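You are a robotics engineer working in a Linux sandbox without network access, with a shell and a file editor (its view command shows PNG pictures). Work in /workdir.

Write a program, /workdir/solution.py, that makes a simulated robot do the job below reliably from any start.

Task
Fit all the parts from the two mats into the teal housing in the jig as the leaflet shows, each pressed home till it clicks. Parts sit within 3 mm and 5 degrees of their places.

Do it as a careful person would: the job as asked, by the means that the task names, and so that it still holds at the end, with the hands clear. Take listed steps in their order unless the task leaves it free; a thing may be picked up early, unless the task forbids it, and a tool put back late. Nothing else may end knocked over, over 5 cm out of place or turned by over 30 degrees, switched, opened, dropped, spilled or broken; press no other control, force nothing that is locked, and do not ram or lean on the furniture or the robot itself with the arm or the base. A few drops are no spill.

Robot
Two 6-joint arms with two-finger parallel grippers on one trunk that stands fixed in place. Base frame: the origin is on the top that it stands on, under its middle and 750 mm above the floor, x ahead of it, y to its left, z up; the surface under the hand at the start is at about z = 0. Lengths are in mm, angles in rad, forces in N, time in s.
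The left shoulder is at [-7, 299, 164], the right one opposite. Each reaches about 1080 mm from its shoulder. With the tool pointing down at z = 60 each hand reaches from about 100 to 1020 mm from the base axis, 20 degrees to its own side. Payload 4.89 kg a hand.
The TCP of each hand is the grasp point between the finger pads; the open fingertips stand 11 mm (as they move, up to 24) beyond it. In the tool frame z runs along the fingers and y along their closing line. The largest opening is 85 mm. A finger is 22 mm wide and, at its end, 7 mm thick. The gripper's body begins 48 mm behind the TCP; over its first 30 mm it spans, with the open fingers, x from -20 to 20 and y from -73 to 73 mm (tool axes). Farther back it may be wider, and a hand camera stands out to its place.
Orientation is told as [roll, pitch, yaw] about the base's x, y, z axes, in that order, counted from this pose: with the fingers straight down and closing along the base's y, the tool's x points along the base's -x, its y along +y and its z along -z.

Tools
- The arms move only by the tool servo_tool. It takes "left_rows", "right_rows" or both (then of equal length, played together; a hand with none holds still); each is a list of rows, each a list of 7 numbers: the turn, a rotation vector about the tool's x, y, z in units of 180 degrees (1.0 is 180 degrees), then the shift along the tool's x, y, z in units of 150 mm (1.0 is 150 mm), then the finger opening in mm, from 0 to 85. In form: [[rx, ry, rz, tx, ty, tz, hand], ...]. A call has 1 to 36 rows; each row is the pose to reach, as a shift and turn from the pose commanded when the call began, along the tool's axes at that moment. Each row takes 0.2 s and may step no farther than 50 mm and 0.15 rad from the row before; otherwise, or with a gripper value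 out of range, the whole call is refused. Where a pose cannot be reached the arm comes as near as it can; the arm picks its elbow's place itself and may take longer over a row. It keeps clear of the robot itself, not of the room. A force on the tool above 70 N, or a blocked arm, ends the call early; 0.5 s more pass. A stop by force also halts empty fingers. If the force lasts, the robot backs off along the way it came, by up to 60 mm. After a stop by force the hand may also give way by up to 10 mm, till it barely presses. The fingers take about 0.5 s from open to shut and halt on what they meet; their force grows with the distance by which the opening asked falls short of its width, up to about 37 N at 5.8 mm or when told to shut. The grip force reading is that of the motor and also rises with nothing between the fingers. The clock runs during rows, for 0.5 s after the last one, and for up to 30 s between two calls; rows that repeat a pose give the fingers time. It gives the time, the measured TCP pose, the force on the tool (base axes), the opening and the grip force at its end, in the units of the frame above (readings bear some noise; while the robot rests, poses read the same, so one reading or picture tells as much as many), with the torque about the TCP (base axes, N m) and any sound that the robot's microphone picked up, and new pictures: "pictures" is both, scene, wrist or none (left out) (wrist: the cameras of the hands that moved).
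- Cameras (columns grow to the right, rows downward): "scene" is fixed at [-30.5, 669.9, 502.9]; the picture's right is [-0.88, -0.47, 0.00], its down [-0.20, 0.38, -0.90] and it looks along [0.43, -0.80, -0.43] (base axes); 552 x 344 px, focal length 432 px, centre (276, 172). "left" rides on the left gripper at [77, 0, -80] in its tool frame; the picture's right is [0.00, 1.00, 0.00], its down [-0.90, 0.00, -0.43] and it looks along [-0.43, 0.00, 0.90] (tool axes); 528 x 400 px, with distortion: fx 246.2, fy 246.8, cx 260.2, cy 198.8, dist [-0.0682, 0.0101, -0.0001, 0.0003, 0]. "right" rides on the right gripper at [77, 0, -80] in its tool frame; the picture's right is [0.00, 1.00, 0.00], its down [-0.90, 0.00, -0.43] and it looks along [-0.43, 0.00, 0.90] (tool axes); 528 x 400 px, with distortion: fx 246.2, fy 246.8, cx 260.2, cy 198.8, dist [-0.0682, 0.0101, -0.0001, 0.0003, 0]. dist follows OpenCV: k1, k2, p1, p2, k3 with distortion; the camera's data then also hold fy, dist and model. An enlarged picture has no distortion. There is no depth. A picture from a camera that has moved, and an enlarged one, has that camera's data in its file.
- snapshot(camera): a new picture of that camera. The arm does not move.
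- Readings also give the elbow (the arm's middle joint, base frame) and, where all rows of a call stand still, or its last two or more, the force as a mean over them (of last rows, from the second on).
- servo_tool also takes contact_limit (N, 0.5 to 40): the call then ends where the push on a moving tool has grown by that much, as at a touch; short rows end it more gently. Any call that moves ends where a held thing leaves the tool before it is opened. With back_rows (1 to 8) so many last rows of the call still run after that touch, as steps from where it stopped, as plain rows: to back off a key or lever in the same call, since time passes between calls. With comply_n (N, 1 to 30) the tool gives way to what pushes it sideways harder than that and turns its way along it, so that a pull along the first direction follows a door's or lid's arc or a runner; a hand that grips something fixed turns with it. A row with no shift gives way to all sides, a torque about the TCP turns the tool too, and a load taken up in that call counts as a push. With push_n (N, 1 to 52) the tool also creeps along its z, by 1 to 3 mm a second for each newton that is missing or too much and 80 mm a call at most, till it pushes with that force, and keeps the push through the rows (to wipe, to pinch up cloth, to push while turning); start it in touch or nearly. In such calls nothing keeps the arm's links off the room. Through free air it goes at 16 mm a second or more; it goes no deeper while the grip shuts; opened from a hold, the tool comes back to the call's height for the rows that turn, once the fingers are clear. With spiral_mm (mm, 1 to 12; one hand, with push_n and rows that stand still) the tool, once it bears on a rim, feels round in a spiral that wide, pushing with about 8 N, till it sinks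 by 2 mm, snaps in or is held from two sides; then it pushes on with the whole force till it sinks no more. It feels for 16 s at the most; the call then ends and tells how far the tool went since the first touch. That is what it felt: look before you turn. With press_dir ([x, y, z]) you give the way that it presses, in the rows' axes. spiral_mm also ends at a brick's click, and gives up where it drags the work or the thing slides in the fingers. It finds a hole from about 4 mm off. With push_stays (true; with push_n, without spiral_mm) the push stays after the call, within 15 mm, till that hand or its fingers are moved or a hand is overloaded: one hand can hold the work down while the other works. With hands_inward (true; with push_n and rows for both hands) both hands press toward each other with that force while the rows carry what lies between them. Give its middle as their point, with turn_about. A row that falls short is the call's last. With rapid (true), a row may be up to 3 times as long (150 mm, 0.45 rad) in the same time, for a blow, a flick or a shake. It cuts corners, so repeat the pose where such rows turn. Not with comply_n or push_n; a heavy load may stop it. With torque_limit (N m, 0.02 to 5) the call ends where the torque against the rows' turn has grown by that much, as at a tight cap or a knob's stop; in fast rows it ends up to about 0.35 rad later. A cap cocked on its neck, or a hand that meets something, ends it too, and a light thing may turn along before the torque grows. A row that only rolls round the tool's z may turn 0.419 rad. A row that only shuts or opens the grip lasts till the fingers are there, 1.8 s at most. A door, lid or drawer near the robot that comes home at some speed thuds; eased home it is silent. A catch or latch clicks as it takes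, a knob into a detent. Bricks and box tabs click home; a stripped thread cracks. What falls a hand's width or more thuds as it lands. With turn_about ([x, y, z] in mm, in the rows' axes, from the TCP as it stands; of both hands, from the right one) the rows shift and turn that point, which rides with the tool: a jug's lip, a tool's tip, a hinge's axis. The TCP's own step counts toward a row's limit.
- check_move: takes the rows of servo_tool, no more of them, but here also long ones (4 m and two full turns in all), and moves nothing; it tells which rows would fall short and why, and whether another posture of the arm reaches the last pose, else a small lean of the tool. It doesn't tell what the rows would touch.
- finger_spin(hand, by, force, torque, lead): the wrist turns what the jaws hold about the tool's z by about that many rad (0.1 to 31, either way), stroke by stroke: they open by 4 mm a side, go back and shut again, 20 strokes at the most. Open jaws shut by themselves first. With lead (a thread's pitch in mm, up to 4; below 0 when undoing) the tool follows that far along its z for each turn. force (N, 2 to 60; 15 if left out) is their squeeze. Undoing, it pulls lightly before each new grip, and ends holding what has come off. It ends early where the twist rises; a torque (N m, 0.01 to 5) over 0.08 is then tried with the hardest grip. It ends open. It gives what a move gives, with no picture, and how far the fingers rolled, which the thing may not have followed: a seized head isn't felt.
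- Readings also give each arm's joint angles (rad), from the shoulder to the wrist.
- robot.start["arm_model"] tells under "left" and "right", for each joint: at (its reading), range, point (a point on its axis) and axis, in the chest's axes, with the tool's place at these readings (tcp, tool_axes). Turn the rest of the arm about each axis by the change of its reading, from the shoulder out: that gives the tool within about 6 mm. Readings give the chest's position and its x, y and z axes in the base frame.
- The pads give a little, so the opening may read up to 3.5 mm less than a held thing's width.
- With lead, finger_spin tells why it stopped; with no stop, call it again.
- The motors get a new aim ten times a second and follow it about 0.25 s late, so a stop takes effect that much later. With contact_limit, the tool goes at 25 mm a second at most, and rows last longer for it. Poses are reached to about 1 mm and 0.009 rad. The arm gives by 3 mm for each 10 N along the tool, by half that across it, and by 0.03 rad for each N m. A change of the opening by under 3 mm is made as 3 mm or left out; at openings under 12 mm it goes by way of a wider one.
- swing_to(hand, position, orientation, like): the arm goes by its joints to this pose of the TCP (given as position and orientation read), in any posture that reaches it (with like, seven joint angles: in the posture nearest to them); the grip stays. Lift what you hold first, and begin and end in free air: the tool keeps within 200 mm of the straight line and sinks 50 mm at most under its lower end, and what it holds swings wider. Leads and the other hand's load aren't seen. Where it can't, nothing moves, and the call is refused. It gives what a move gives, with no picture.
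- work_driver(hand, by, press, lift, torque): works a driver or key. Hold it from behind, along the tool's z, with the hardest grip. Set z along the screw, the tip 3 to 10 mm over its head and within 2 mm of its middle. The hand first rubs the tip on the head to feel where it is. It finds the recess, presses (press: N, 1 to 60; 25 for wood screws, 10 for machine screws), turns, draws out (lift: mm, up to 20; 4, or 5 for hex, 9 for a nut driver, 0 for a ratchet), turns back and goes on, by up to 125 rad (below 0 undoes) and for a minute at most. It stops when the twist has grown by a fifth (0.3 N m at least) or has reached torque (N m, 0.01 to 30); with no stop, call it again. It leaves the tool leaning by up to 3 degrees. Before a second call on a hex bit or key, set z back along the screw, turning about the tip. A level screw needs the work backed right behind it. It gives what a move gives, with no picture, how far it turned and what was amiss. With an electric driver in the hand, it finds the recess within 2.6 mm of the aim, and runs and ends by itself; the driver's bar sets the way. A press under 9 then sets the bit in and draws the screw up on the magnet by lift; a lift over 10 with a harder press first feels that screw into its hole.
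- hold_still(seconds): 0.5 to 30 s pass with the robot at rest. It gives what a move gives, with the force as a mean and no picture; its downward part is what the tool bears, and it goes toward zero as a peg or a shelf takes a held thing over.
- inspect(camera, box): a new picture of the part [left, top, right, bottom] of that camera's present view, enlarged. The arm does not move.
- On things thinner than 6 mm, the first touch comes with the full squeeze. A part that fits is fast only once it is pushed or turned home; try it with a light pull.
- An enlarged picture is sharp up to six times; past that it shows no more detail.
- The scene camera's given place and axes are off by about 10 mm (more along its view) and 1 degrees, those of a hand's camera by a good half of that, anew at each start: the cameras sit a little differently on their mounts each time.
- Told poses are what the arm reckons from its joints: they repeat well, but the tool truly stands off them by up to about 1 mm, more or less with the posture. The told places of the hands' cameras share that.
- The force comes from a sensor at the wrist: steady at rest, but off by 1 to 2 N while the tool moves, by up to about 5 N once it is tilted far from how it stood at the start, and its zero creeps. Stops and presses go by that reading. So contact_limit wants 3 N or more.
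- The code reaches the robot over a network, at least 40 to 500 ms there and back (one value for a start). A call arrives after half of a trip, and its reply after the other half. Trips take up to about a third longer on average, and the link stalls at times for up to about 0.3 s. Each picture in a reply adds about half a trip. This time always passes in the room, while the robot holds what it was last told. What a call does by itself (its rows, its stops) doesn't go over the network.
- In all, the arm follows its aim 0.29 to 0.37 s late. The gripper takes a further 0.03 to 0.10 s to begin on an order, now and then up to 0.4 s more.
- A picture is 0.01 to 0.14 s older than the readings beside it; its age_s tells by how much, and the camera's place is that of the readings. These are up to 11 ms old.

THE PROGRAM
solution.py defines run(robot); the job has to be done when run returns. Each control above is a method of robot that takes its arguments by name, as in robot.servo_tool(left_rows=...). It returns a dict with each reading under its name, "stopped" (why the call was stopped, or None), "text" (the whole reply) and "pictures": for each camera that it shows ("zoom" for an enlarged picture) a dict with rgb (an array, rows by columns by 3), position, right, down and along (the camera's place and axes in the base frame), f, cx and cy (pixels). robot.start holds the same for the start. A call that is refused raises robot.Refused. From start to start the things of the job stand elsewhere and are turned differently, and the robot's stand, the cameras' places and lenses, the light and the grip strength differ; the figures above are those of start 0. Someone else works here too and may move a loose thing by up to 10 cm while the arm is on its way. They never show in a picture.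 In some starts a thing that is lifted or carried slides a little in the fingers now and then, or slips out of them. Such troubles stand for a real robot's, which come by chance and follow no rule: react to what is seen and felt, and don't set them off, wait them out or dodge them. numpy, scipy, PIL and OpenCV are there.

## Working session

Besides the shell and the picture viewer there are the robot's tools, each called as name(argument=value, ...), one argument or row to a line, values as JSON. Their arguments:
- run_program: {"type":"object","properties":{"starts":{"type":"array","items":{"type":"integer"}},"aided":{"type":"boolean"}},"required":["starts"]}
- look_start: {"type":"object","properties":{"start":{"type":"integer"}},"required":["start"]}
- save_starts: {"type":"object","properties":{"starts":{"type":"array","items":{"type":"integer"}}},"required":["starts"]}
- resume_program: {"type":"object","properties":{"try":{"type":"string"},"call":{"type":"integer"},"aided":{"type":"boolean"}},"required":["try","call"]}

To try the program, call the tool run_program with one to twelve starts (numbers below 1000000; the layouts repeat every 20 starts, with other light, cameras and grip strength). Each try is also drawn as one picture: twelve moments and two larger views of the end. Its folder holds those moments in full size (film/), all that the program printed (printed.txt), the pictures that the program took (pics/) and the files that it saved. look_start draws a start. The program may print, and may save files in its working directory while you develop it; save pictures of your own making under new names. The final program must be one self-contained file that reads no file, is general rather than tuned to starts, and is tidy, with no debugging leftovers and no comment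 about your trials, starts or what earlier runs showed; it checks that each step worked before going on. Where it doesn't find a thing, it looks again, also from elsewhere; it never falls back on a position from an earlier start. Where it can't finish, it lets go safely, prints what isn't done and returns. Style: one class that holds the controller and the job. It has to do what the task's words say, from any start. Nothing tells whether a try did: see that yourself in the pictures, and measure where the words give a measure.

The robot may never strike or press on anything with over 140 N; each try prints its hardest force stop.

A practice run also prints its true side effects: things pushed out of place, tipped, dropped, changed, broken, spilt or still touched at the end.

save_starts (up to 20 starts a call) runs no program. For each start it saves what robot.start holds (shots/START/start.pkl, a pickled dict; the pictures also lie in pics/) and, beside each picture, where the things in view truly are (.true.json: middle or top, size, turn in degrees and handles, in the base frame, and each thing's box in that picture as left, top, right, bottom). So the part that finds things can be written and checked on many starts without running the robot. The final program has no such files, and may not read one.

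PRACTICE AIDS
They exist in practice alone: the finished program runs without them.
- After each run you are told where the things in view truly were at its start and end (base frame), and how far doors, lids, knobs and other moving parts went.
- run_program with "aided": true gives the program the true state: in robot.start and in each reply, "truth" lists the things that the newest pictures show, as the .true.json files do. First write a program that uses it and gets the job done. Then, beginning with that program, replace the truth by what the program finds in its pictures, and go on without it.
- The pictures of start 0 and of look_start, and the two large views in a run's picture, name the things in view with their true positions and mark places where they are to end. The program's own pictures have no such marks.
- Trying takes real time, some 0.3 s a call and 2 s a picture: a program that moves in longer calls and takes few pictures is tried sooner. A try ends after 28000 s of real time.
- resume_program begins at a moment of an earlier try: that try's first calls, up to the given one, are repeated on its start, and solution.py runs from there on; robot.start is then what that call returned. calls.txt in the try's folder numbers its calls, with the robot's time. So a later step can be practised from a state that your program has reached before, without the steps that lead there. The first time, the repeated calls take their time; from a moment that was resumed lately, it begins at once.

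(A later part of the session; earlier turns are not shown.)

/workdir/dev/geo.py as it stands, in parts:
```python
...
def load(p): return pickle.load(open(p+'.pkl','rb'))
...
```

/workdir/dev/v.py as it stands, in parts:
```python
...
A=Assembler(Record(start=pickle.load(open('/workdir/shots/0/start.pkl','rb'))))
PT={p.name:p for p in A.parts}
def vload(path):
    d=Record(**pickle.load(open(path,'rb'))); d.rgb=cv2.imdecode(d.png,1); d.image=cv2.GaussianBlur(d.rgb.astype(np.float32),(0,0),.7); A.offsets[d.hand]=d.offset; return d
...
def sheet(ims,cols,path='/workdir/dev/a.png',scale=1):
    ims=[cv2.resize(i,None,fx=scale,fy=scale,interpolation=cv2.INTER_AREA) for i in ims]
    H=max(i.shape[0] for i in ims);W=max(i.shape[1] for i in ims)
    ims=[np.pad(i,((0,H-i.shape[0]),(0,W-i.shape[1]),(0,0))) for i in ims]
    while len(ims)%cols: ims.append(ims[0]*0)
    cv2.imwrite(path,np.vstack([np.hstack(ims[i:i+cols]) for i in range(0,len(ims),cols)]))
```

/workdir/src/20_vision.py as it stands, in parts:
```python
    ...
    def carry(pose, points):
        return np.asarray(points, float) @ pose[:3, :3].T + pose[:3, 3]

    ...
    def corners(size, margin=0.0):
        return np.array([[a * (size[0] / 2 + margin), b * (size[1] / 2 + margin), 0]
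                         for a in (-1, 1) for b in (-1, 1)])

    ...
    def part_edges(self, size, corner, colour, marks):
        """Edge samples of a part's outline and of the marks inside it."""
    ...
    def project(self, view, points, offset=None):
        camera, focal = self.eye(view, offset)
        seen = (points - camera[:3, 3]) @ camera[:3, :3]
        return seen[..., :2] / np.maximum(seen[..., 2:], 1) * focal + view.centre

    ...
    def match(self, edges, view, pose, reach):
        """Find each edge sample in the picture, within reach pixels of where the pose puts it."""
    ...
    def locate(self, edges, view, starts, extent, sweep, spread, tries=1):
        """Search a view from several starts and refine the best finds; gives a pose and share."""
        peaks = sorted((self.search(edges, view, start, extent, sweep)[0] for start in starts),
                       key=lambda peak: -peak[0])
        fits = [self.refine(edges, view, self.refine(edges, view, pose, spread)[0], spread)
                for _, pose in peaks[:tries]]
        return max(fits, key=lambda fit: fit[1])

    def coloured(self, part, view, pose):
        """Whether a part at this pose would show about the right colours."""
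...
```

```bash
cd /workdir; sed -n 1,300p src/40_job.py
```

```text
    # ------------------------------------------------------- finding the bench

    def overview(self, hand, y):
        """A wide picture of the table in front of the robot, around this y."""
        self.use(hand)
        point = np.array([280, y, 0])
        if not self.viewpoint(hand, point, 430, 0, 0.15, opening=85):
            return None
        return self.photo(hand, point + self.corners((800, 1000)))

    def find_jig(self):
        """The rough pose of the housing."""
        edges = np.vstack([self.rim(JIG_PLATE, (1, 1, 1)), self.mark_edges('black', JIG_MARKS)])
        middle = np.mean([self.aims[hand][1, 3] for hand in HANDS])
        for y in middle + np.array([0, 300, -300, 600, -600]):
            hand = 'left' if y > -100 else 'right'
            view = self.overview(hand, y)
            if view is None:
                continue
            plane = self.pose((300, y, HOUSING_FLOOR))
            score, jig = self.search(edges, view, plane, 230, np.pi / 2, finest=0.5)[0]
            self.dbg('jig', score, jig[:3, 3], self.heading(jig))  #DBG
            if score > 0.45 and self.viewpoint(hand, jig[:3, 3], 260, 0, 0.3):
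                view = self.photo(hand, self.carry(jig, self.corners(HOUSING, 35)))
                planes = [self.raised(jig, rise) @ self.pose(turn=(0, 0, turn))
                          for rise in (-12, -4, 4, 12) for turn in (0, np.pi)]
                pose, share = self.locate(self.housing_edges(), view, planes, 35, 0.08,
                                          (9, 9, 9, 0.02, 0.02, 0.05))
                self.dbg('housing', share, pose[:3, 3], self.heading(pose))  #DBG
                if share > 0.6:
                    return self.at_height(self.level(pose), HOUSING_FLOOR)
        return None

    def calibrate(self, hand, rough):
        """Find where this hand's camera truly sits and where the hand feels the housing."""
        self.use(hand)
        edges, matches, yaws = self.housing_edges(), [], set()
        for quarter, pitch, ahead, height in ((0, 0.44, 35, 100), (0, 0, 0, 65), (1, 0, 0, 52),
                                              (1, 0, 70, 52), (0, 0, 55, 75), (-1, 0, 70, 52),
                                              (-1, 0, 0, 52)):
            yaw = self.wrist(hand, rough @ DOWN)[1]
            yaw = (quarter - round(yaw / np.pi * 2)) * np.pi / 2
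            goal = rough @ self.pose(turn=(0, 0, yaw)) @ self.upright((ahead, 0, height), 0, pitch)
            if not self.approach(hand, goal, goal[:3, 3] - (0, 0, height), opening=85):
                continue
            view = self.photo(hand, self.carry(rough, self.corners(HOUSING, 14)))
            planes = [self.raised(rough, rise) for rise in range(-21, 22, 3)]
            pose, share = self.locate(edges, view, planes, 35, 0.05, (9, 9, 9, 0.03, 0.03, 0.03))
            self.dbg('  cal', hand, quarter, share, pose[:3, 3])  #DBG
            if share > 0.6:
                matches.append(self.match(edges, view, pose, 2))
                yaws.add(quarter)
        if len(matches) < 3 or len(yaws) < 2:
            return

        def adjust(floor, doubt):
            def residuals(state):
                slips = state[13:].reshape(-1, 3)
                misfits = [self.misfit(match, rough @ self.pose(state[7:10] + slip, state[10:13]),
                                       state[:7]) for match, slip in zip(matches, slips)]
                priors = [*(30 * slips.ravel()), 3000 * state[6], (state[9] - floor) / doubt]
                return np.concatenate(misfits + [priors])

            state = np.zeros(13 + 3 * len(matches))
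            for tolerances in ((1e3, 1e3, 30), (10, 3, 3)):
                state = self.solve(residuals, state, tolerances)
            self.offsets[hand] = state[:7]
            self.housings[hand] = rough @ self.pose(state[7:10], state[10:13])
            self.dbg('  offsets', state[:3], state[3:7] * 1000, self.housings[hand][:3, 3], state[10:13] * 1000, np.median(np.abs(residuals(state))), np.abs(state[13:]).max())  #DBG

        adjust(0, 1.0)
        floor = self.feel_floor(hand)
        if floor is not None:
            adjust(floor - rough[2, 3], 0.003)

    def feel_floor(self, hand):
        """Touch the housing's floor in its largest pocket; gives its height."""
        def fingertips():
            return self.carry(self.tool(hand), self.finger_points(0))[:, 2].min()

        pocket = max(self.parts, key=lambda part: part.size[:2].prod())
        point = self.carry(self.housings[hand], pocket.place)
        goal = self.upright(point + (0, 0, self.tip(0) + 12), self.heading(self.aims[hand] @ DOWN))
        if not self.approach(hand, goal, point + (0, 0, 12), opening=0):
            return None
        self.lift(hand, point[2] + 4 - fingertips(), stride=5)
        self.lift(hand, -8, stride=0.4, contact_limit=4)
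        self.dbg('  touch', self.tool(hand), fingertips(), self.force(hand))  #DBG
        floor = fingertips() if self.reading['stopped'] else None
        self.lift(hand, 30)
        return floor

    def scan(self, point, height=420):
        """Detailed pictures of the table around a point, to look for parts in; one or none."""
        point, tile = np.array([*point[:2], SUPPORTS[0]]), height * np.array([0.41, 0.48])
        for hand in self.hands_for(point):
            self.use(hand)
            if self.viewpoint(hand, point, height, 0, 0.1, opening=85):
                view = self.stitch([self.photo(hand, point + shift + self.corners(tile, 5))
                                    for shift in self.corners(tile)])
                view.point, view.extent = point, 0.45 * height
                self.dbg_scan(view)  #DBG
                return [view]
        return []

    def scan_mats(self):
        """Find the blue mats beside the housing, and scan them and the bench between them."""
        y = self.jig[1, 3]
        for side in (1, -1):
            plane = self.pose((280, y + 230 * side, SUPPORTS[1]))
            view = self.overview(self.hands_for(plane[:3, 3])[0], plane[1, 3])
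            if view is not None:
                image, covered = self.flatten(view, plane, 120, 0.5)
                blue = covered & (image[..., 2] > 1.6 * image[..., 0] + 10)
                _, _, stats, middles = cv2.connectedComponentsWithStats(blue.astype(np.uint8))
                if len(stats) > 1:
                    middle = middles[1 + stats[1:, cv2.CC_STAT_AREA].argmax()]
                    plane = plane @ self.pose((*(2 * (middle - 120)), 0))
            self.dbg('mat', plane[:3, 3])  #DBG
            self.scans += self.scan(plane[:3, 3])
        for part in self.parts:
            part.leads = self.leads(part, self.scans)
            if part.leads:
                part.stand = part.leads[0].pose
        self.scans += self.scan(self.jig[:3, 3], 520)

    def strain(self, hand, point):
        """How far a point is outside the hand's easy reach."""
        radius = np.linalg.norm(point[:2] - self.base(hand))
        return abs(radius - np.clip(radius, *REACH))

    def hands_for(self, *points):
        """The calibrated hands, the one that reaches these points most easily first."""
        return sorted(self.housings, key=lambda hand: (
            sum(self.strain(hand, point) for point in points),
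            np.linalg.norm(points[0][:2] - self.base(hand))))

    def free_spots(self):
        """Places on the bench that are bare, near the jig and in reach of both hands."""
        spots = []
        for view in self.scans:
            image, covered = self.flatten(view, self.pose(view.point - (0, 0, 8)), 110, 0.5)
            busy = cv2.morphologyEx(image, cv2.MORPH_GRADIENT, np.ones((3, 3))).max(2)
            busy = cv2.dilate(np.where(covered, busy, 255), np.ones((51, 51)))
            for row, column in product(range(20, 201, 10), repeat=2):
                spot = view.point + (2 * column - 220, 2 * row - 220, 0)
                cost = max(busy[row, column], 20) + 0.15 * np.linalg.norm(spot - self.jig[:3, 3])
                spots.append((cost + sum(self.strain(hand, spot) for hand in self.housings), spot))
        return [spot for _, spot in sorted(spots, key=lambda item: item[0])[:10]]

    # ----------------------------------------------------------- finding parts

    def look_at(self, hand, part, guesses, extent, sweep, needed, leaning=False):
        """Locate a part from close above, or on a slant if glare leaves a doubt; else None."""
        guess, tilt = guesses[0], 0.12 if leaning else 0.02
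        height = max(TRAVEL + 80 - guess[2, 3], 1.6 * np.linalg.norm(part.size[:2]) + 19)
        for slant, turn in ((0.08, 0), (0.4, 0), (0.4, 2)):
            yaw = self.heading(self.aims[hand] @ DOWN) + turn
            if not self.viewpoint(hand, guess[:3, 3], height, yaw, slant=slant):
                part.failures.append(hand)
                break
            view = self.photo(hand, self.carry(guess, self.corners(part.size, 0.8 * extent)))
            pose, share = self.locate(part.edges, view, guesses, extent, sweep,
                                      (3, 3, 0.7, tilt, tilt, 0.1), 6 if leaning else 1)
            self.dbg_look('  look', part, view, pose, share)  #DBG
            if share > needed:
                return Record(hand=hand, part=part, pose=pose, view=view)
            if share < needed - 0.2:
                break
        return None

    def leads(self, part, scans, leans=()):
        """Where the top of a part seems to be in some scans, but for where others are fitted."""
        taken = [self.carry(self.jig, other.place) for other in self.parts
                 if other.name in self.fitted
                 and np.hypot(*np.subtract(other.place, part.place)[:2]) > 8]
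        peaks = self.distinct([
            (score, pose) for view in scans for lean in ((0, 0, 0), *leans) for score, pose in
            self.search(part.edges, view, self.pose(view.point + (0, 0, part.size[2]), lean),
                        view.extent, np.pi, 5, 420 / view.extent)
            if all(np.hypot(*(pose[:2, 3] - place[:2])) > 4 for place in taken)], 5)
        self.dbg('  peaks', part.name, *['%.2f(%d,%d,%d)' % (s, *p[:2, 3], np.degrees(self.lean(p))) for s, p in peaks])  #DBG
        return [Record(part=part, pose=pose, score=score) for score, pose in peaks
                if score > max(0.4, 0.75 * peaks[0][0])]

    def bare_leads(self, part, scans):
        """Where a part seems to lie overturned: patches of its colour that weren't there before."""
        leads = []
        for face, view in product(part.faces, scans):
            start = self.pose((*view.point[:2], SUPPORTS[1] + face.size[2]))
            for score, pose in self.search(face.edges, view, start, view.extent, np.pi / 2, 15,
                                           420 / view.extent):
                if score > 0.5 and self.coloured(face, view, pose):
                    before = max(self.search(face.edges, old, pose, 5, 0)[0][0]
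                                 for old in self.scans + self.proofs)
                    if before < 0.75 * score:
                        leads.append(Record(part=face, pose=pose, score=score - 0.1 - before / 5))
        leads = sorted(leads, key=lambda lead: -lead.score)[:4]
        self.dbg('  bare', *['%.2f(%d,%d)%s' % (l.score, *l.pose[:2, 3], l.part.size) for l in leads])  #DBG
        return leads

    def follow(self, leads, leans=(), trusted=False):
        """Check leads from close up, the best first, until one of them is the part."""
        for lead in sorted(leads, key=lambda lead: -lead.score):
            part = lead.part
            hands = self.hands_for(lead.pose[:3, 3], self.carry(self.jig, part.place))
            hand = min(hands, key=part.failures.count)
            self.use(hand)
            turns = [self.pose(turn=(0, 0, turn)) @ self.pose(turn=lean) for turn in (0, np.pi)
                     for lean in ((0, 0, 0), *leans)] if leans and part.up == 'top' else [np.eye(4)]
            guesses = [self.at_height(self.level(lead.pose), bottom + part.size[2]) @ turn
                       for turn in turns for bottom in (*SUPPORTS, 7, 16, 20)]
            found = self.look_at(hand, part, guesses, 12, 0.25, 0.78, bool(leans))
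            if found and (trusted or self.coloured(part, found.view, found.pose)):
                found.pose = self.rested(part, found.pose)
                return found
        return None

    def find(self, part):
        """Look for a part where it should be, then close around there, then all over the bench."""
        found, fresh = self.follow(part.leads, trusted=True), part.last_seen is None
        if fresh and part.leads:
            part.last_seen = part.leads[0].pose[:3, 3]
        middle = self.jig[:3, 3]
        places = [part.last_seen, *(view.point for view in self.scans)]
        places += [middle + (x, y, 0) for y in (130, -130, 330, -330) for x in (-150, 60)]
        for place, height, leans in [(part.last_seen, 190, LEANS), *product(places, [420], [()])]:
            if not found and place is not None:
                scans = self.scan(place, height)
                found = self.follow(self.leads(part, scans, leans) + self.bare_leads(part, scans),
                                    leans)
        if found:
            bottom = found.pose[2, 3] - part.size[2]
            if fresh and found.part is part and not self.lean(found.pose) and 7 < bottom < 15:
                part.stand = self.raised(found.pose, SUPPORTS[0] - bottom)
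            part.leads, part.last_seen = [], found.pose[:3, 3]
        return found

    def rested(self, part, pose):
        """The pose made level, unless the part clearly leans."""
        limit = max(0.05, (2.4 if part.up == 'top' else 6) / np.linalg.norm(part.size[:2]))
        return pose if self.lean(pose) > limit else self.level(pose)

    @staticmethod
    def on_stand(part, pose):
        return (part.stand is not None and np.abs(pose - part.stand)[:3, :3].max() < 0.05
                and np.hypot(*(pose - part.stand)[:2, 3]) < 1.5)

    # ---------------------------------------------------------- handling parts

    def choose_grip(self, found):
        """The best grip with which the hand gets to the part, or None.

        The hand must get to its home as well, unless it is overturned or no hand manages both.
        """
        hand, part = found.hand, found.part
        direct = part.up == 'top' and not set(self.housings) <= set(part.failures)
        frames = (found.pose, self.housings[hand] @ part.home)[:1 + direct]

        def effort(grip):
            twist = max(abs(self.wrist(hand, frame @ grip.grasp)[1]) for frame in frames)
            misses = sum(np.exp(-np.linalg.norm((grip.grasp - miss.grasp)[:2] / (2, 2, 2, 15)))
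                         for miss in part.misses)
            onward = np.cos(self.heading(found.pose @ grip.grasp @ DOWN) - self.tipping_yaw)
            return (grip.cost + 0.1 * twist + 10 * (twist > 2.9) + 5 * misses
                    - 5 * onward * (part.up == 'side'))

        self.move(hand, opening=part.size[:2].min() + 8, pause=2)
        grips = sorted(self.grips(part, hand, found.pose), key=effort)[:120]
        for spare, grip in product(SPARES, grips):
            if self.plan(hand, *(frame @ grip.grasp for frame in frames), spare=spare):
                self.dbg('  cost', grip.cost, 'direct', direct, 'spare', spare)  #DBG
                grip.direct = direct
                return grip
        part.failures.append(hand)
        return None

    def look_again(self, found):
        """Take a second, slanting look at a part, which tells its height; gives its pose."""
        hand, part, pose = found.hand, found.part, found.pose
        first = self.eye(found.view)[0][:3, 3] - pose[:3, 3]
        starts = [self.pose(first / first[2] * rise) @ pose for rise in np.arange(-10, 11, 2)]
        view = self.photo(hand, np.vstack([self.carry(start, self.corners(part.size, 3))
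                                           for start in starts]))
        tilt = 0.01 if self.on_stand(part, pose) else 0.04
        seen, share = self.locate(part.edges, view, starts, 2.5, 0.03,
                                  (1, 1, 0.3, tilt, tilt, 0.02), 4)
        self.dbg_look('  again', part, view, seen, share)  #DBG
        if share < 0.6:
            return None
        second = self.eye(view)[0][:3, 3] - seen[:3, 3]
        rays = np.c_[first / first[2], second / second[2]]
        parallax, apart = rays[:, 0] - rays[:, 1], seen[:3, 3] - pose[:3, 3]
        doubt = (parallax @ parallax / 0.3 ** 2 + 1 / 3 ** 2) ** -0.5
        rise = parallax @ (apart - apart[2] * rays[:, 1]) * (doubt / 0.3) ** 2 - apart[2]
        seen = self.rested(part, seen)
        floor = self.housings[hand][2, 3] - HOUSING_FLOOR
        gap = min(np.add(SUPPORTS, floor + part.size[2] - seen[2, 3] - rise), key=abs)
        self.dbg('  support', seen[2, 3] + rise - part.size[2], gap, doubt, np.degrees(self.lean(seen)))  #DBG
```

```bash
cd /workdir; sed -n 300,565p src/40_job.py; cat src/80_debug.py src/90_tail.py
```

```text
        self.dbg('  support', seen[2, 3] + rise - part.size[2], gap, doubt, np.degrees(self.lean(seen)))  #DBG
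        if abs(gap) < 3.5 * doubt and not self.lean(seen):
            rise += gap * doubt ** 2 / (doubt ** 2 + 0.16)
        return self.pose(rays[:, 1] * rise) @ seen

    def pick(self, found):
        """Take a part up; tells whether it is in the hand."""
        hand, part, grip = found.hand, found.part, self.choose_grip(found)
        if not grip:
            return False
        width, height = grip.width, TRAVEL + 60 * self.lean(found.pose)
        above = self.at_height(found.pose @ grip.grasp, height)
        pose = self.look_again(found) if self.travel(hand, [above], opening=width + 8) else None
        if pose is not None:
            astray = not self.on_stand(part, pose)
            goal = self.raised(pose @ grip.grasp, -astray * min(3, 0.5 + len(part.misses)))
            if astray and abs(pose[2, 3] - part.size[2] - SUPPORTS[0]) < 2:
                # Fingers that reach down the sides of a stand would lift the whole mat.
                fingers = self.carry(goal, self.finger_points(width + 1))
                goal = self.raised(goal, max(0, -self.headroom(part, fingers)))
            self.dbg('  grasp', grip.grasp @ DOWN, width)  #DBG
            self.move(hand, self.at_height(goal, height - 8))
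            grounded = not self.move(hand, goal, stride=2, contact_limit=4)
            if not grounded:
                self.settle(hand, goal, 0.4)
            grip.grasp = np.linalg.inv(pose) @ self.tool(hand)
            self.dbg('  bite', self.bite(part, grip.grasp, width), grounded, self.force(hand))  #DBG
            if self.bite(part, grip.grasp, width) > -0.5:
                # A thin part that the pads only just reach is squeezed out by a firm grip.
                squeeze = 3 if astray and part.size[2] < 2 else 4.5
                push = {'push_n': 2} if grounded else {}
                self.move(hand, opening=width + 2, pause=4 * grounded, **push)
                self.move(hand, opening=width - squeeze, pause=2, **push)
                self.dbg('  grip', self.reading[hand + '_opening'], self.reading[hand + '_gripper_force'], self.reading[hand + '_contact_force'], 'c%d' % self.robot.calls)  #DBG
                self.held = grip
                if self.reading[hand + '_opening'] > width + 0.9:
                    self.move(hand, opening=width + 8, pause=2)
            self.move(hand, self.at_height(self.aims[hand], height), stride=5)
        if not self.holding():
            part.misses.append(grip)
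            self.let_go()
        return self.held is not None

    def holding(self):
        held = self.held
        return (held is not None and abs(self.reading[held.hand + '_opening'] - held.width) < 3.6
                and self.reading[held.hand + '_gripper_force'] > 1.5)

    def let_go(self):
        """Open the hand; whatever it still holds is first lowered till it is about to touch."""
        held = self.held
        if self.holding():
            top = self.corners(held.size)
            box = self.carry(np.linalg.inv(held.grasp), [*top, *(top - held.size * (0, 0, 1))])
            room = min(self.carry(self.aims[held.hand], points)[:, 2].min() - gap for points, gap in
                       ((box, 2), (self.finger_points(held.width), 0), (HAND_OUTLINE, 23)))
            self.lift(held.hand, -room, stride=2, contact_limit=4)
        if held is not None:
            self.move(held.hand, opening=held.width + 5, pause=2)
        self.held = None

    def set_aside(self, part, face):
        """Put the held part down at a free spot, tipping it over if it isn't top up."""
        hand, pitch = self.held.hand, self.held.pitch if face.up == 'top' else TIPPED
        height = TRAVEL + part.size.max() / 2
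        self.move(hand, self.at_height(self.aims[hand], height), stride=25)
        base = complex(*self.base(hand))
        spots = sorted((complex(*spot[:2]) for spot in self.free_spots()),
                       key=lambda spot: abs(abs(spot - base) - np.mean(REACH)))
        goals = [self.upright((spot.real, spot.imag, height), np.angle(spot - base) + turn, pitch)
                 for spot in spots for turn in (0, 0.7, -0.7, 1.4, -1.4)]
        if self.holding():
            self.travel(hand, goals, stride=25)
        self.let_go()
        self.dbg('  aside', self.tool(hand)[:3, 3], np.degrees(self.heading(self.aims[hand] @ DOWN)), np.degrees(self.lean(self.aims[hand])), 'c%d' % self.robot.calls)  #DBG
        self.tipping_yaw = self.heading(self.aims[hand] @ DOWN)
        part.last_seen = self.carry(self.tool(hand), (0, 0, 15))
        part.failures.clear()
        part.misses.clear()
        self.move(hand, self.raised(self.aims[hand] @ self.pose((0, 0, -40)), 10), stride=8)

    def look_in_hand(self, part, held):
        """Measure how the part sits between the fingers; tells whether it was seen."""
        hand = held.hand
        expected = self.tool(hand) @ np.linalg.inv(held.grasp)
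        view = self.photo(hand, self.carry(expected, self.corners(part.size, 5)))
        expected = view.tool @ np.linalg.inv(held.grasp)
        spread = (0.4, 0.4, 0.3, 0.02, 0.02, 0.02)
        pose, _ = self.locate(part.edges, view, [expected], 6, 0.1, spread)
        pose, share = self.refine(part.edges, view, pose, spread, expected)
        self.dbg_look('  inhand', part, view, pose, share, expected)  #DBG
        if share > 0.5:
            held.grasp = np.linalg.inv(pose) @ view.tool
        return share > 0.5

    def set_down(self, part):
        """Carry the held part over its place and let it go just above; tells whether it did."""
        held, hand = self.held, self.held.hand
        home = self.housings[hand] @ part.home
        relief = self.padded(self.relief, 1.0)

        def goal(rise):
            height = self.drop_height(part, held.grasp, held.width, relief)
            return self.raised(home, height + rise) @ held.grasp

        arrived = self.travel(hand, [goal(9)] * 2, stride=25) and self.holding()
        if arrived:
            self.look_in_hand(part, held)
            self.move(hand, goal(9))
            self.move(hand, goal(0), stride=2, contact_limit=5)
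            self.dbg('  lower', self.drop_height(part, held.grasp, held.width, relief), self.reading['stopped'])  #DBG
            if self.holding():
                self.settle(hand, goal(0), 0.25)
            self.dbg('  release', np.linalg.inv(home) @ self.tool(hand) @ np.linalg.inv(held.grasp), self.reading[hand + '_contact_force'])  #DBG
            self.move(hand, opening=held.width + 5, pause=2)
            self.held = None
        self.let_go()
        part.last_seen = self.tool(hand)[:3, 3]
        return arrived

    def look_in_housing(self, hand, part):
        """Locate a part at or near its place, with its error and its corners' worst miss."""
        home = self.housings[hand] @ part.home
        rest = self.raised(home, REST_HEIGHT)
        found = self.look_at(hand, part, [rest], 9, 0.3, 0.6)
        if found:
            found.error = np.linalg.inv(home) @ found.pose
            corners = self.corners(part.size)
            found.miss = np.hypot(*(self.carry(found.error, corners) - corners).T[:2]).max()
            self.dbg('  lies', found.error, 'miss', found.miss)  #DBG
        return found

    def hover(self, hand, pose, options):
        """Bring the fingertips over a part by the easiest poke; gives the tool's goal on it."""
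        twist = self.wrist(hand, self.aims[hand])[1]
        options = sorted(options, key=lambda option: option[0] + 0.1 * abs(
            self.wrist(hand, pose @ option[1])[1] - twist))
        for spare, (_, poke, opening) in product(SPARES, options):
            goal = pose @ poke
            route = self.plan(hand, goal, spare=spare)
            if route:
                self.dbg('  poke', poke[:3, 3], self.lean(poke), opening)  #DBG
                route[-1] = self.raised(goal, 12)
                return goal if self.move(hand, *route, pause=1, opening=opening) else None
        return None

    def slide(self, part, found, wiggle):
        """Slide a part that lies askew into its place under the lightly pressing fingertips."""
        hand, pose = found.hand, self.level(found.pose)
        home = self.housings[hand] @ part.home
        error, ahead = self.level(found.error), 0
        if part.size[0] > 5 * part.size[1] and abs(self.heading(error)) > 0.03:
            ahead = np.copysign(0.3 * part.size[0], self.heading(error) * error[1, 3])
        goal = self.hover(hand, pose, self.pokes(part, part.home @ error, (0, 12, 24, 36), ahead))
        if goal is None:
            return
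        above = self.raised(goal, 2 + 12 * self.lean(found.pose))
        self.move(hand, above, stride=3, contact_limit=4)
        self.move(hand, pause=4, push_n=3)
        start = np.linalg.inv(pose) @ self.aims[hand]
        home = self.at_height(self.level(home), pose[2, 3])
        ring = [(np.cos(angle), np.sin(angle), 0) for angle in np.arange(7) * np.pi / 3]
        sway = 2 / np.linalg.norm(part.size[:2])
        shifts = [self.pose(wiggle * np.array(step), (0, 0, wiggle * sway * (-1) ** index))
                  for index, step in enumerate(ring if wiggle else [])]
        self.move(hand, *(home @ shift @ start for shift in (np.eye(4), *shifts, np.eye(4))),
                  stride=1.5, swing=0.02, pause=1, push_n=3)
        self.dbg('  slid', np.linalg.inv(home @ start) @ self.tool(hand), np.array(self.reading[hand + '_contact_force']), self.reading.get('heard', ''))  #DBG
        self.lift(hand, 15, stride=4)

    def press(self, hand, part, shift):
        """Press on a part until it clicks or the force gets too high.

        A narrow part may tip under the edge of pitched fingers; the shift moves that edge outward.
        """
        goal = self.hover(hand, self.housings[hand] @ part.home, self.pokes(part, part.home))
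        if goal is None:
            return
        outward = self.pose((-shift * np.copysign(1, goal[2, 0]), 0, 0))
        above = self.at_height(goal @ outward, goal[2, 3] + REST_HEIGHT + 2.5)
        self.move(hand, above, stride=3)
        self.settle(hand, above, 0.5)
        idle = self.force(hand)
        trace = []  #DBG
        for _ in range(14):
            self.lift(hand, -1.5, stride=0.75)
            trace.append('%.1f:%.0f%s' % (self.tool(hand)[2, 3] - goal[2, 3], self.force(hand) - idle, self.reading.get('heard', '')))  #DBG
            if self.clicked or self.force(hand) - idle > PRESS_FORCE:
                break
        self.dbg('  press', *trace, 'c%d' % self.robot.calls)  #DBG
        self.lift(hand, 25, stride=5)

    def seat(self, hand, part):
        """Set right a part that lies at its place and press it; tells whether it is home."""
        tolerance, presses = 1.4, 0
        part.failures.append('seat')
        for _ in range(9):
            found = self.look_in_housing(hand, part)
            if not found or self.clicked and found.miss < 3:
                break
            self.clicked = False
            if found.miss > tolerance or presses:
                self.slide(part, found, wiggle=min(presses, 1))
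                tolerance += 0.3
                if not presses:
                    continue
            if not self.clicked:
                self.press(hand, part, PRESS_SHIFTS[presses % len(PRESS_SHIFTS)])
            presses += 1
        if found and self.clicked:
            self.proofs.append(found.view)
        return self.clicked

    def bring(self, part, found):
        """Get a part to its place, or a step nearer to that; tells whether it is there."""
        if found.part is part and 'seat' not in part.failures[-1:]:
            error = np.linalg.inv(self.housings[found.hand] @ part.home) @ found.pose
            if np.linalg.norm(error[:2, 3]) < 8 and np.linalg.norm(self.turn_of(error)) < 0.3:
                return True
        if self.pick(found):
            if self.held.direct:
                return self.set_down(part)
            self.set_aside(part, found.part)
        return False

    def fit(self, part):
        """Bring a part home, starting over from wherever it lies after a mishap."""
        self.clicked = False
        for _ in range(14):
            found = self.find(part)
            if not found:
                break
            if self.bring(part, found) and self.seat(found.hand, part):
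                return True
        return False

    def prepare(self):
        """Find the housing and the mats; tells whether a hand can work there."""
        self.jig = self.find_jig()
        if self.jig is not None:
            for hand in sorted(HANDS, key=lambda hand: hand in self.parked):
                self.calibrate(hand, self.jig)
        if self.housings:
            self.scan_mats()
            self.dbg_state()  #DBG
        return bool(self.housings)

    def run(self):
        try:
            for part in self.parts if self.prepare() else []:
                self.dbg('==', part.name, self.reading['clock'], 'c%d' % self.robot.calls)  #DBG
                if not self.fit(part):
                    self.dbg('RESULT', part.name, False)  #DBG
                    self.stamp_part(self.relief, part)  #DBG
                    continue  #DBG
                    break
                self.dbg('RESULT', part.name, True)  #DBG
                self.fitted.append(part.name)
                self.stamp_part(self.relief, part)
        except self.robot.Refused as refusal:
            print('The robot refused a move:', refusal)
        self.let_go()
        for hand in HANDS:
            self.park(hand)
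        missing = [part.name for part in self.parts if part.name not in self.fitted]
        print('Not fitted: ' + ', '.join(missing) if missing else 'All parts clicked home.')

    dbg_pictures = 0

    def dbg(self, *items):
        out = []
        with np.printoptions(precision=2, suppress=True):
            for x in items:
                if isinstance(x, np.ndarray) and x.shape == (4, 4):
                    x = '%s deg%s' % (x[:3, 3].round(2), np.degrees(self.turn_of(x)).round(1))
                elif isinstance(x, (float, np.floating)):
                    x = '%.2f' % x
                out.append(str(x))
        with open('log.txt', 'a') as f:
            print(*out, file=f)

    def dbg_move(self, hand, piece):
        r = self.reading
        extra = {k: v for k, v in r.items() if not k.startswith(('left', 'right', 'chest')) and k not in ('stops so far', 'text', 'clock', 'stopped', 'pictures', 'truth')}
        if r['stopped'] or (extra and extra != {'heard': 'snap'}):
            self.dbg('    !', 'c%d' % self.robot.calls, (r['stopped'] or '')[:75], {k[:40]: str(v)[:90] for k, v in extra.items() if not k.startswith('stopped')})

    def dbg_scan(self, view):
        import pickle
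        pickle.dump(Record(**{**vars(view), 'image': view.image.astype(np.uint8), 'offset': self.offsets[view.hand]}), open('scan%03d.pkl' % self.dbg_pictures, 'wb'))

    def dbg_state(self):
        import pickle
        pickle.dump(dict(start=self.robot.start, offsets=self.offsets, housings=self.housings, jig=self.jig), open('state.pkl', 'wb'))

    def dbg_look(self, tag, part, view, pose, share, expected=None):
        import pickle
        self.dbg(tag, '#%d c%d' % (view.number, self.robot.calls), share, pose if expected is None else np.linalg.inv(expected) @ pose)
        d = {k: v for k, v in vars(view).items() if k not in ('image', 'rgb')}
        pickle.dump(dict(d, png=cv2.imencode('.png', view.rgb)[1], offset=self.offsets[view.hand], part=part.name, size=part.size, up=part.up, pose=pose, tag=tag.strip(), share=share, expected=expected, housing=self.housings.get(view.hand)), open('v%03d.pkl' % view.number, 'wb'))


class Counted:
    def __init__(self, robot, start=None, calls=0):
        self.real, self.start, self.calls, self.Refused = robot, start or robot.start, calls, robot.Refused

    def __getattr__(self, name):
        self.calls += 1
        return getattr(self.real, name)


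def restore(robot, run, call, fitted, active=None):
    import pickle, glob
    run = sorted(glob.glob('/workdir/runs/%s*' % run))[0]
    state = pickle.load(open(run + '/state.pkl', 'rb'))
    self = Assembler(Counted(robot, state['start'], call))
    self.reading = robot.start
    self.aims = {hand: self.tool(hand) for hand in HANDS}
    self.openings = {hand: min(85.0, self.reading[hand + '_opening']) for hand in HANDS}
    self.offsets, self.housings, self.jig = (state[k] for k in ('offsets', 'housings', 'jig'))
    self.parked = {h for h in HANDS if self.aims[h][2, 3] > 600 and self.aims[h][0, 3] < 100}
    for f in sorted(glob.glob(run + '/scan*.pkl'))[:3]:
        view = pickle.load(open(f, 'rb'))
        view.image = view.image.astype(np.float32)
        self.scans.append(view)
    for part in self.parts:
        part.leads = self.leads(part, self.scans[:2])
        part.stand = part.leads[0].pose if part.leads else None
    for part in self.parts[:fitted]:
        self.fitted.append(part.name)
        self.stamp_part(self.relief, part)
    return self, {part.name: part for part in self.parts}


def run(robot):
    robot = Counted(robot)  #DBG
    Assembler(robot).run()
```

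```bash
cd /workdir; cat dev/v.py dev/face3.py dev/e7.py dev/build.sh dev/ed.py dev/drops.py; ls runs | tail -30
```

```text
import sys,pickle,time,json,glob,os
src=''.join(open(f).read() for f in sorted(glob.glob('/workdir/src/[0-9]*.py')))
exec(compile(src,'/workdir/solution.py','exec'))
np.set_printoptions(precision=2,suppress=True,linewidth=170)
A=Assembler(Record(start=pickle.load(open('/workdir/shots/0/start.pkl','rb'))))
PT={p.name:p for p in A.parts}
def vload(path):
    d=Record(**pickle.load(open(path,'rb'))); d.rgb=cv2.imdecode(d.png,1); d.image=cv2.GaussianBlur(d.rgb.astype(np.float32),(0,0),.7); A.offsets[d.hand]=d.offset; return d
def overlay(view,edges,pose,text=''):
    im=view.rgb[...,::-1].copy(); m=A.match(edges,view,pose,2)
    uv=A.project(view,A.carry(pose,A.visible_rim(edges,view,pose)[0]))
    for p,g in zip(uv,m.good&m.close):
        if np.abs(p).max()<2000: cv2.circle(im,(int(p[0]*16),int(p[1]*16)),20,(0,255,0) if g else (255,0,255),-1,cv2.LINE_AA,4)
    im=im[::-1,::-1].copy(); cv2.putText(im,text,(4,18),0,.6,(0,255,255),2); return im
def sheet(ims,cols,path='/workdir/dev/a.png',scale=1):
    ims=[cv2.resize(i,None,fx=scale,fy=scale,interpolation=cv2.INTER_AREA) for i in ims]
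    H=max(i.shape[0] for i in ims);W=max(i.shape[1] for i in ims)
    ims=[np.pad(i,((0,H-i.shape[0]),(0,W-i.shape[1]),(0,0))) for i in ims]
    while len(ims)%cols: ims.append(ims[0]*0)
    cv2.imwrite(path,np.vstack([np.hstack(ims[i:i+cols]) for i in range(0,len(ims),cols)]))
exec(open('/workdir/dev/v.py').read())
A.dbg=lambda *a:None
def scans(run):
    st=pickle.load(open(run+'/state.pkl','rb')); A.jig=st['jig']; A.housings=st['housings']; A.offsets=st['offsets']; S=[]
    for f in sorted(glob.glob(run+'/scan*.pkl')):
        o=pickle.load(open(f,'rb')); o.image=o.image.astype(np.float32); S.append(o)
    A.scans=S[:3]; return S[3:]
CASES=[(3,'mainboard',(150,-86)),(8,'mainboard',(142,26)),(1,'card reader',(132,-97)),(7,'shield can',(132,72)),(9,'battery',(139,-95)),(12,'long cover',(135,-104))]
if __name__=='__main__':
  tiles=[]
  for s,name,at in CASES:
    S=scans('/workdir/runs/038_start%d'%s); v=[x for x in S if x.extent<100][-1]; part=PT[name]
    uv=A.project(v,np.array([[*at,5.]]))[0].astype(int); im=np.pad(v.image,((200,200),(200,200),(0,0)))[uv[1]+50:uv[1]+350,uv[0]+50:uv[0]+350,::-1].astype(np.uint8); tiles.append(im)
    for face in part.faces:
        start=A.pose((*v.point[:2],11+face.size[2]))
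        out=[]
        for score,pose in A.search(face.edges,v,start,v.extent,np.pi/2,15,420/v.extent):
            if np.hypot(*(pose[:2,3]-at))<25:
                spot=A.project(v,pose[None,:3,3])[0].astype(int)
                out.append('%.2f(%d,%d) col %s %s'%(score,*pose[:2,3],A.coloured(face,v,pose),v.image[spot[1],spot[0]]))
        print(s,name,face.size,out[:2])
  sheet(tiles,6)

class Flipper(Assembler):
    def scan(self, point, height=420):
        if height == 420 and len(self.scans) == 3:
            self.wide = getattr(self, 'wide', 0) + 1
            if self.wide > 1:
                return []
        return super().scan(point, height)

    def run(self):
        self.prepare()
        group = int(abs(self.parts[0].stand[0, 3]) * 1000) % 4
        for part in self.parts[group::4]:
            self.dbg('==', part.name, self.reading['clock'], 'c%d' % self.robot.calls)
            self.wide = 0
            found = self.find(part)
            back = [face for face in part.faces if face.up == 'back'][0]
            back.stand = part.stand
            found.part = Record(**dict(vars(back), edges=part.edges, marks=part.marks, size=part.size))
            self.bring(part, found)
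            back.stand = None
            self.dbg('  DROP', self.tool(found.hand)[:3, 3], 'c%d' % self.robot.calls)
            done = False
            for _ in range(7):
                found = self.find(part)
                if not found:
                    break
                self.dbg('  found', found.part.up)
                self.clicked = False
                if self.bring(part, found):
                    done = part.place[2] > 0 or self.seat(found.hand, part)
                    break
            self.dbg('RESULT', part.name, done)
            if done:
                self.fitted.append(part.name)
                self.stamp_part(self.relief, part)
            else:
                break


def run(robot):
    Flipper(Counted(robot)).run()
#!/bin/bash
cd /workdir
if [ "$1" = final ]; then
  cat $(ls src/[0-9]*.py | grep -v debug) | grep -v '#DBG' > solution.py
elif [ -n "$1" ]; then
  cat src/[0-8]*.py "$1" > solution.py
else
  cat src/[0-9]*.py > solution.py
fi
python3 -m py_compile solution.py && wc -l solution.py
def sub(path, old, new, count=1):
    path='/workdir/src/'+path
    s=open(path).read()
    assert s.count(old)>=1, ('missing', old[:80])
    assert count!=1 or s.count(old)==1, ('ambiguous', old[:80])
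    open(path,'w').write(s.replace(old,new))
def method(path, name, text):
    """replace a whole method (with decorators) by text ('' deletes it)"""
    import re
    path='/workdir/src/'+path
    L=open(path).read().split('\n')
    i=[k for k,l in enumerate(L) if l.startswith('    def %s('%name)]
    assert len(i)==1,(name,i)
    a=b=i[0]
    while L[a-1].startswith('    @'): a-=1
    b+=1
    while b<len(L) and (L[b].startswith('        ') or L[b]==''): b+=1
    L[a:b]=(text.strip('\n').split('\n')+['']) if text else []
    open(path,'w').write('\n'.join(L))
import sys,glob,re
for run in sorted(glob.glob('/workdir/runs/%s*'%sys.argv[1])):
    txt=open(run+'/log.txt').read()
    if 'DROP' not in txt: continue
    print('##',run[-14:])
    for blk in txt.split('\n== ')[1:]:
        name=re.match(r'[a-z\- ]+',blk).group().strip()
        ok='True' in (re.findall(r'RESULT.*',blk) or ['?'])[0]
        if ok and len(sys.argv)<3: continue
        out=[]
        m=re.search(r'DROP \[(.*?)\].*(c\d+)',blk)
        if m: out.append('@'+','.join('%d'%float(x) for x in m.group(1).split()[:2])+m.group(2))
        for l in blk.split('DROP')[-1].split('\n')[1:]:
            w=l.replace('[',' ').replace(']',' ').split()
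            if not w: continue
            if w[0]=='peaks': out.append('|P'+(re.findall(r'\d\.\d\d',l) or [''])[0][1:])
            elif w[0]=='look': out.append('L%s'%w[3][1:] if float(w[3])<1 else 'L1'); out[-1]+=w[1] if len(out)<4 else ''
            elif w[0]=='found': out.append(w[1].upper())
            elif w[0]=='aside': out.append('AS%d'%float(w[3]))
            elif w[0]=='again': out.append('A'+w[3][1:])
            elif w[0]=='support': out.append('z%.1f'%float(w[1]))
            elif w[0]=='bite': out.append('b%.1f'%float(w[1]))
            elif w[0]=='grasp': out.append('w%s'%w[-1][:-3])
            elif w[0]=='grip': out.append('g%s/%s'%(w[1][:-1],w[2][:-3]))
            elif w[0]=='!' and 'left the' in l: out.append('LEFT')
            elif w[0] in('release','slid','press'): out.append(w[0][:3])
        print(' ',name,'OK' if ok else '',' '.join(out)[:420])
042_start54
043_start54
044_start0
045_start5
046_start9
047_start46
048_start60
048_start61
048_start62
048_start63
048_start64
048_start65
048_start66
048_start67
048_start68
048_start69
048_start70
048_start71
049_start0
049_start1
049_start10
049_start11
049_start2
049_start3
049_start4
049_start5
049_start6
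049_start7
049_start8
049_start9
```

```bash
cd /workdir; cat > dev/face4.py <<'EOF'
exec(open('/workdir/dev/v.py').read())
A.dbg=lambda *a:None
from multiprocessing import Pool
def job(f):
    d=pickle.load(open(f,'rb'))
    if d['tag']!='look' or d.get('up','top')!='back' or d['share']<=0.78: return None
    v=vload(f); part=PT[v.part]
    if np.allclose(v.size,part.size) is False and False: return None
    turns=(0,1,2,3) if part.size[0]==part.size[1] else (0,2)
    lvl=v.pose
    starts=[lvl@A.pose((0,0,part.size[2]-v.size[2]),(0,0,q*np.pi/2)) for q in turns]
    pose,share=A.locate(part.edges,v,starts,2,0.03,(3,3,0.7,.02,.02,.1),2)
    n=len(A.part_edges(part.size,1.2,'black',[]))
    m=A.match(part.edges,v,pose,2)
    inner=(m.good&m.close)[n:].mean()
    col=A.coloured(part,v,pose)
    uv=A.project(v,A.carry(pose,A.corners(part.size,3)))
    a=np.maximum(uv.min(0),0).astype(int); b=uv.max(0).astype(int)
    im=v.rgb[a[1]:b[1],a[0]:b[0],::-1]
    im=cv2.resize(im,(110,110),interpolation=cv2.INTER_AREA)
    return (v.part,f[14:],v.share,share,inner,col,im)
fs=sorted(glob.glob('/workdir/runs/049_*/v*.pkl'))
with Pool(8) as p: R=[r for r in p.map(job,fs,chunksize=10) if r]
R.sort(key=lambda r:-r[4])
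ims=[]
for i,r in enumerate(R):
    print(i,r[0],r[1],'%.2f top %.2f inner %.2f'%r[2:5],r[5])
    im=r[6].copy(); cv2.putText(im,'%d %.2f'%(i,r[4]),(2,12),0,.45,(0,255,255),1); ims.append(im)
sheet(ims,12)
EOF
nproc; time python3 dev/face4.py
```

```text
2
0 aerial 049_start3/v090.pkl 1.00 top 1.00 inner 1.00 True
1 charging board 049_start9/v043.pkl 1.00 top 0.97 inner 1.00 True
2 charging board 049_start6/v060.pkl 0.98 top 0.90 inner 0.88 True
3 charging board 049_start6/v048.pkl 0.93 top 0.88 inner 0.85 True
4 charging board 049_start6/v072.pkl 0.93 top 0.88 inner 0.85 True
5 headphone socket 049_start0/v060.pkl 0.91 top 0.50 inner 0.29 False
6 main camera 049_start2/v043.pkl 0.84 top 0.30 inner 0.18 False
7 selfie camera 049_start3/v054.pkl 0.92 top 0.37 inner 0.13 True
8 shield can 049_start7/v069.pkl 0.79 top 0.57 inner 0.12 True
9 main camera 049_start2/v037.pkl 0.81 top 0.27 inner 0.04 False
10 aerial 049_start3/v071.pkl 0.88 top 0.23 inner 0.01 True
11 battery 049_start3/v114.pkl 1.00 top 0.28 inner 0.01 True
12 mainboard 049_start11/v037.pkl 1.00 top 0.20 inner 0.01 True
13 side key 049_start0/v083.pkl 1.00 top 0.30 inner 0.00 True
14 side key 049_start0/v089.pkl 1.00 top 0.30 inner 0.00 True
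15 charging coil 049_start0/v106.pkl 0.90 top 0.38 inner 0.00 False
16 charging board 049_start1/v037.pkl 1.00 top 0.40 inner 0.00 True
17 earpiece 049_start1/v054.pkl 1.00 top 0.45 inner 0.00 True
18 earpiece 049_start1/v060.pkl 1.00 top 0.45 inner 0.00 True
19 earpiece 049_start1/v066.pkl 1.00 top 0.45 inner 0.00 True
20 earpiece 049_start1/v072.pkl 1.00 top 0.45 inner 0.00 True
21 earpiece 049_start1/v078.pkl 1.00 top 0.45 inner 0.00 True
22 earpiece 049_start1/v084.pkl 1.00 top 0.45 inner 0.00 True
23 earpiece 049_start1/v090.pkl 1.00 top 0.45 inner 0.00 True
24 charging board 049_start10/v037.pkl 1.00 top 0.40 inner 0.00 True
25 card reader 049_start10/v076.pkl 0.97 top 0.41 inner 0.00 True
26 card reader 049_start10/v082.pkl 1.00 top 0.41 inner 0.00 True
27 card reader 049_start10/v094.pkl 0.93 top 0.38 inner 0.00 True
28 card reader 049_start10/v107.pkl 0.97 top 0.41 inner 0.00 True
29 card reader 049_start10/v113.pkl 0.93 top 0.39 inner 0.00 True
30 shield can 049_start2/v077.pkl 1.00 top 0.64 inner 0.00 True
31 mainboard 049_start3/v037.pkl 1.00 top 0.19 inner 0.00 True
32 aerial 049_start3/v078.pkl 1.00 top 0.25 inner 0.00 True
33 long cover 049_start3/v131.pkl 0.93 top 0.49 inner 0.00 True
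34 headphone socket 049_start4/v054.pkl 1.00 top 0.44 inner 0.00 False
35 side key 049_start4/v085.pkl 1.00 top 0.30 inner 0.00 True
36 charging coil 049_start4/v102.pkl 0.92 top 0.38 inner 0.00 False
37 charging coil 049_start4/v108.pkl 0.88 top 0.38 inner 0.00 False
38 charging coil 049_start5/v070.pkl 0.88 top 0.38 inner 0.00 False
39 charging board 049_start6/v042.pkl 0.95 top 0.39 inner 0.00 True
40 charging board 049_start6/v054.pkl 1.00 top 0.40 inner 0.00 True
41 charging board 049_start6/v066.pkl 1.00 top 0.40 inner 0.00 True
42 charging board 049_start6/v078.pkl 1.00 top 0.40 inner 0.00 True
43 link board 049_start7/v090.pkl 1.00 top 0.77 inner 0.00 True
44 shield can 049_start8/v065.pkl 1.00 top 0.64 inner 0.00 True
45 charging board 049_start9/v037.pkl 1.00 top 0.40 inner 0.00 True
46 charging board 049_start9/v049.pkl 1.00 top 0.40 inner 0.00 True
47 charging board 049_start9/v055.pkl 1.00 top 0.40 inner 0.00 True
real	0m2.932s
user	0m4.606s
sys	0m0.258s
```

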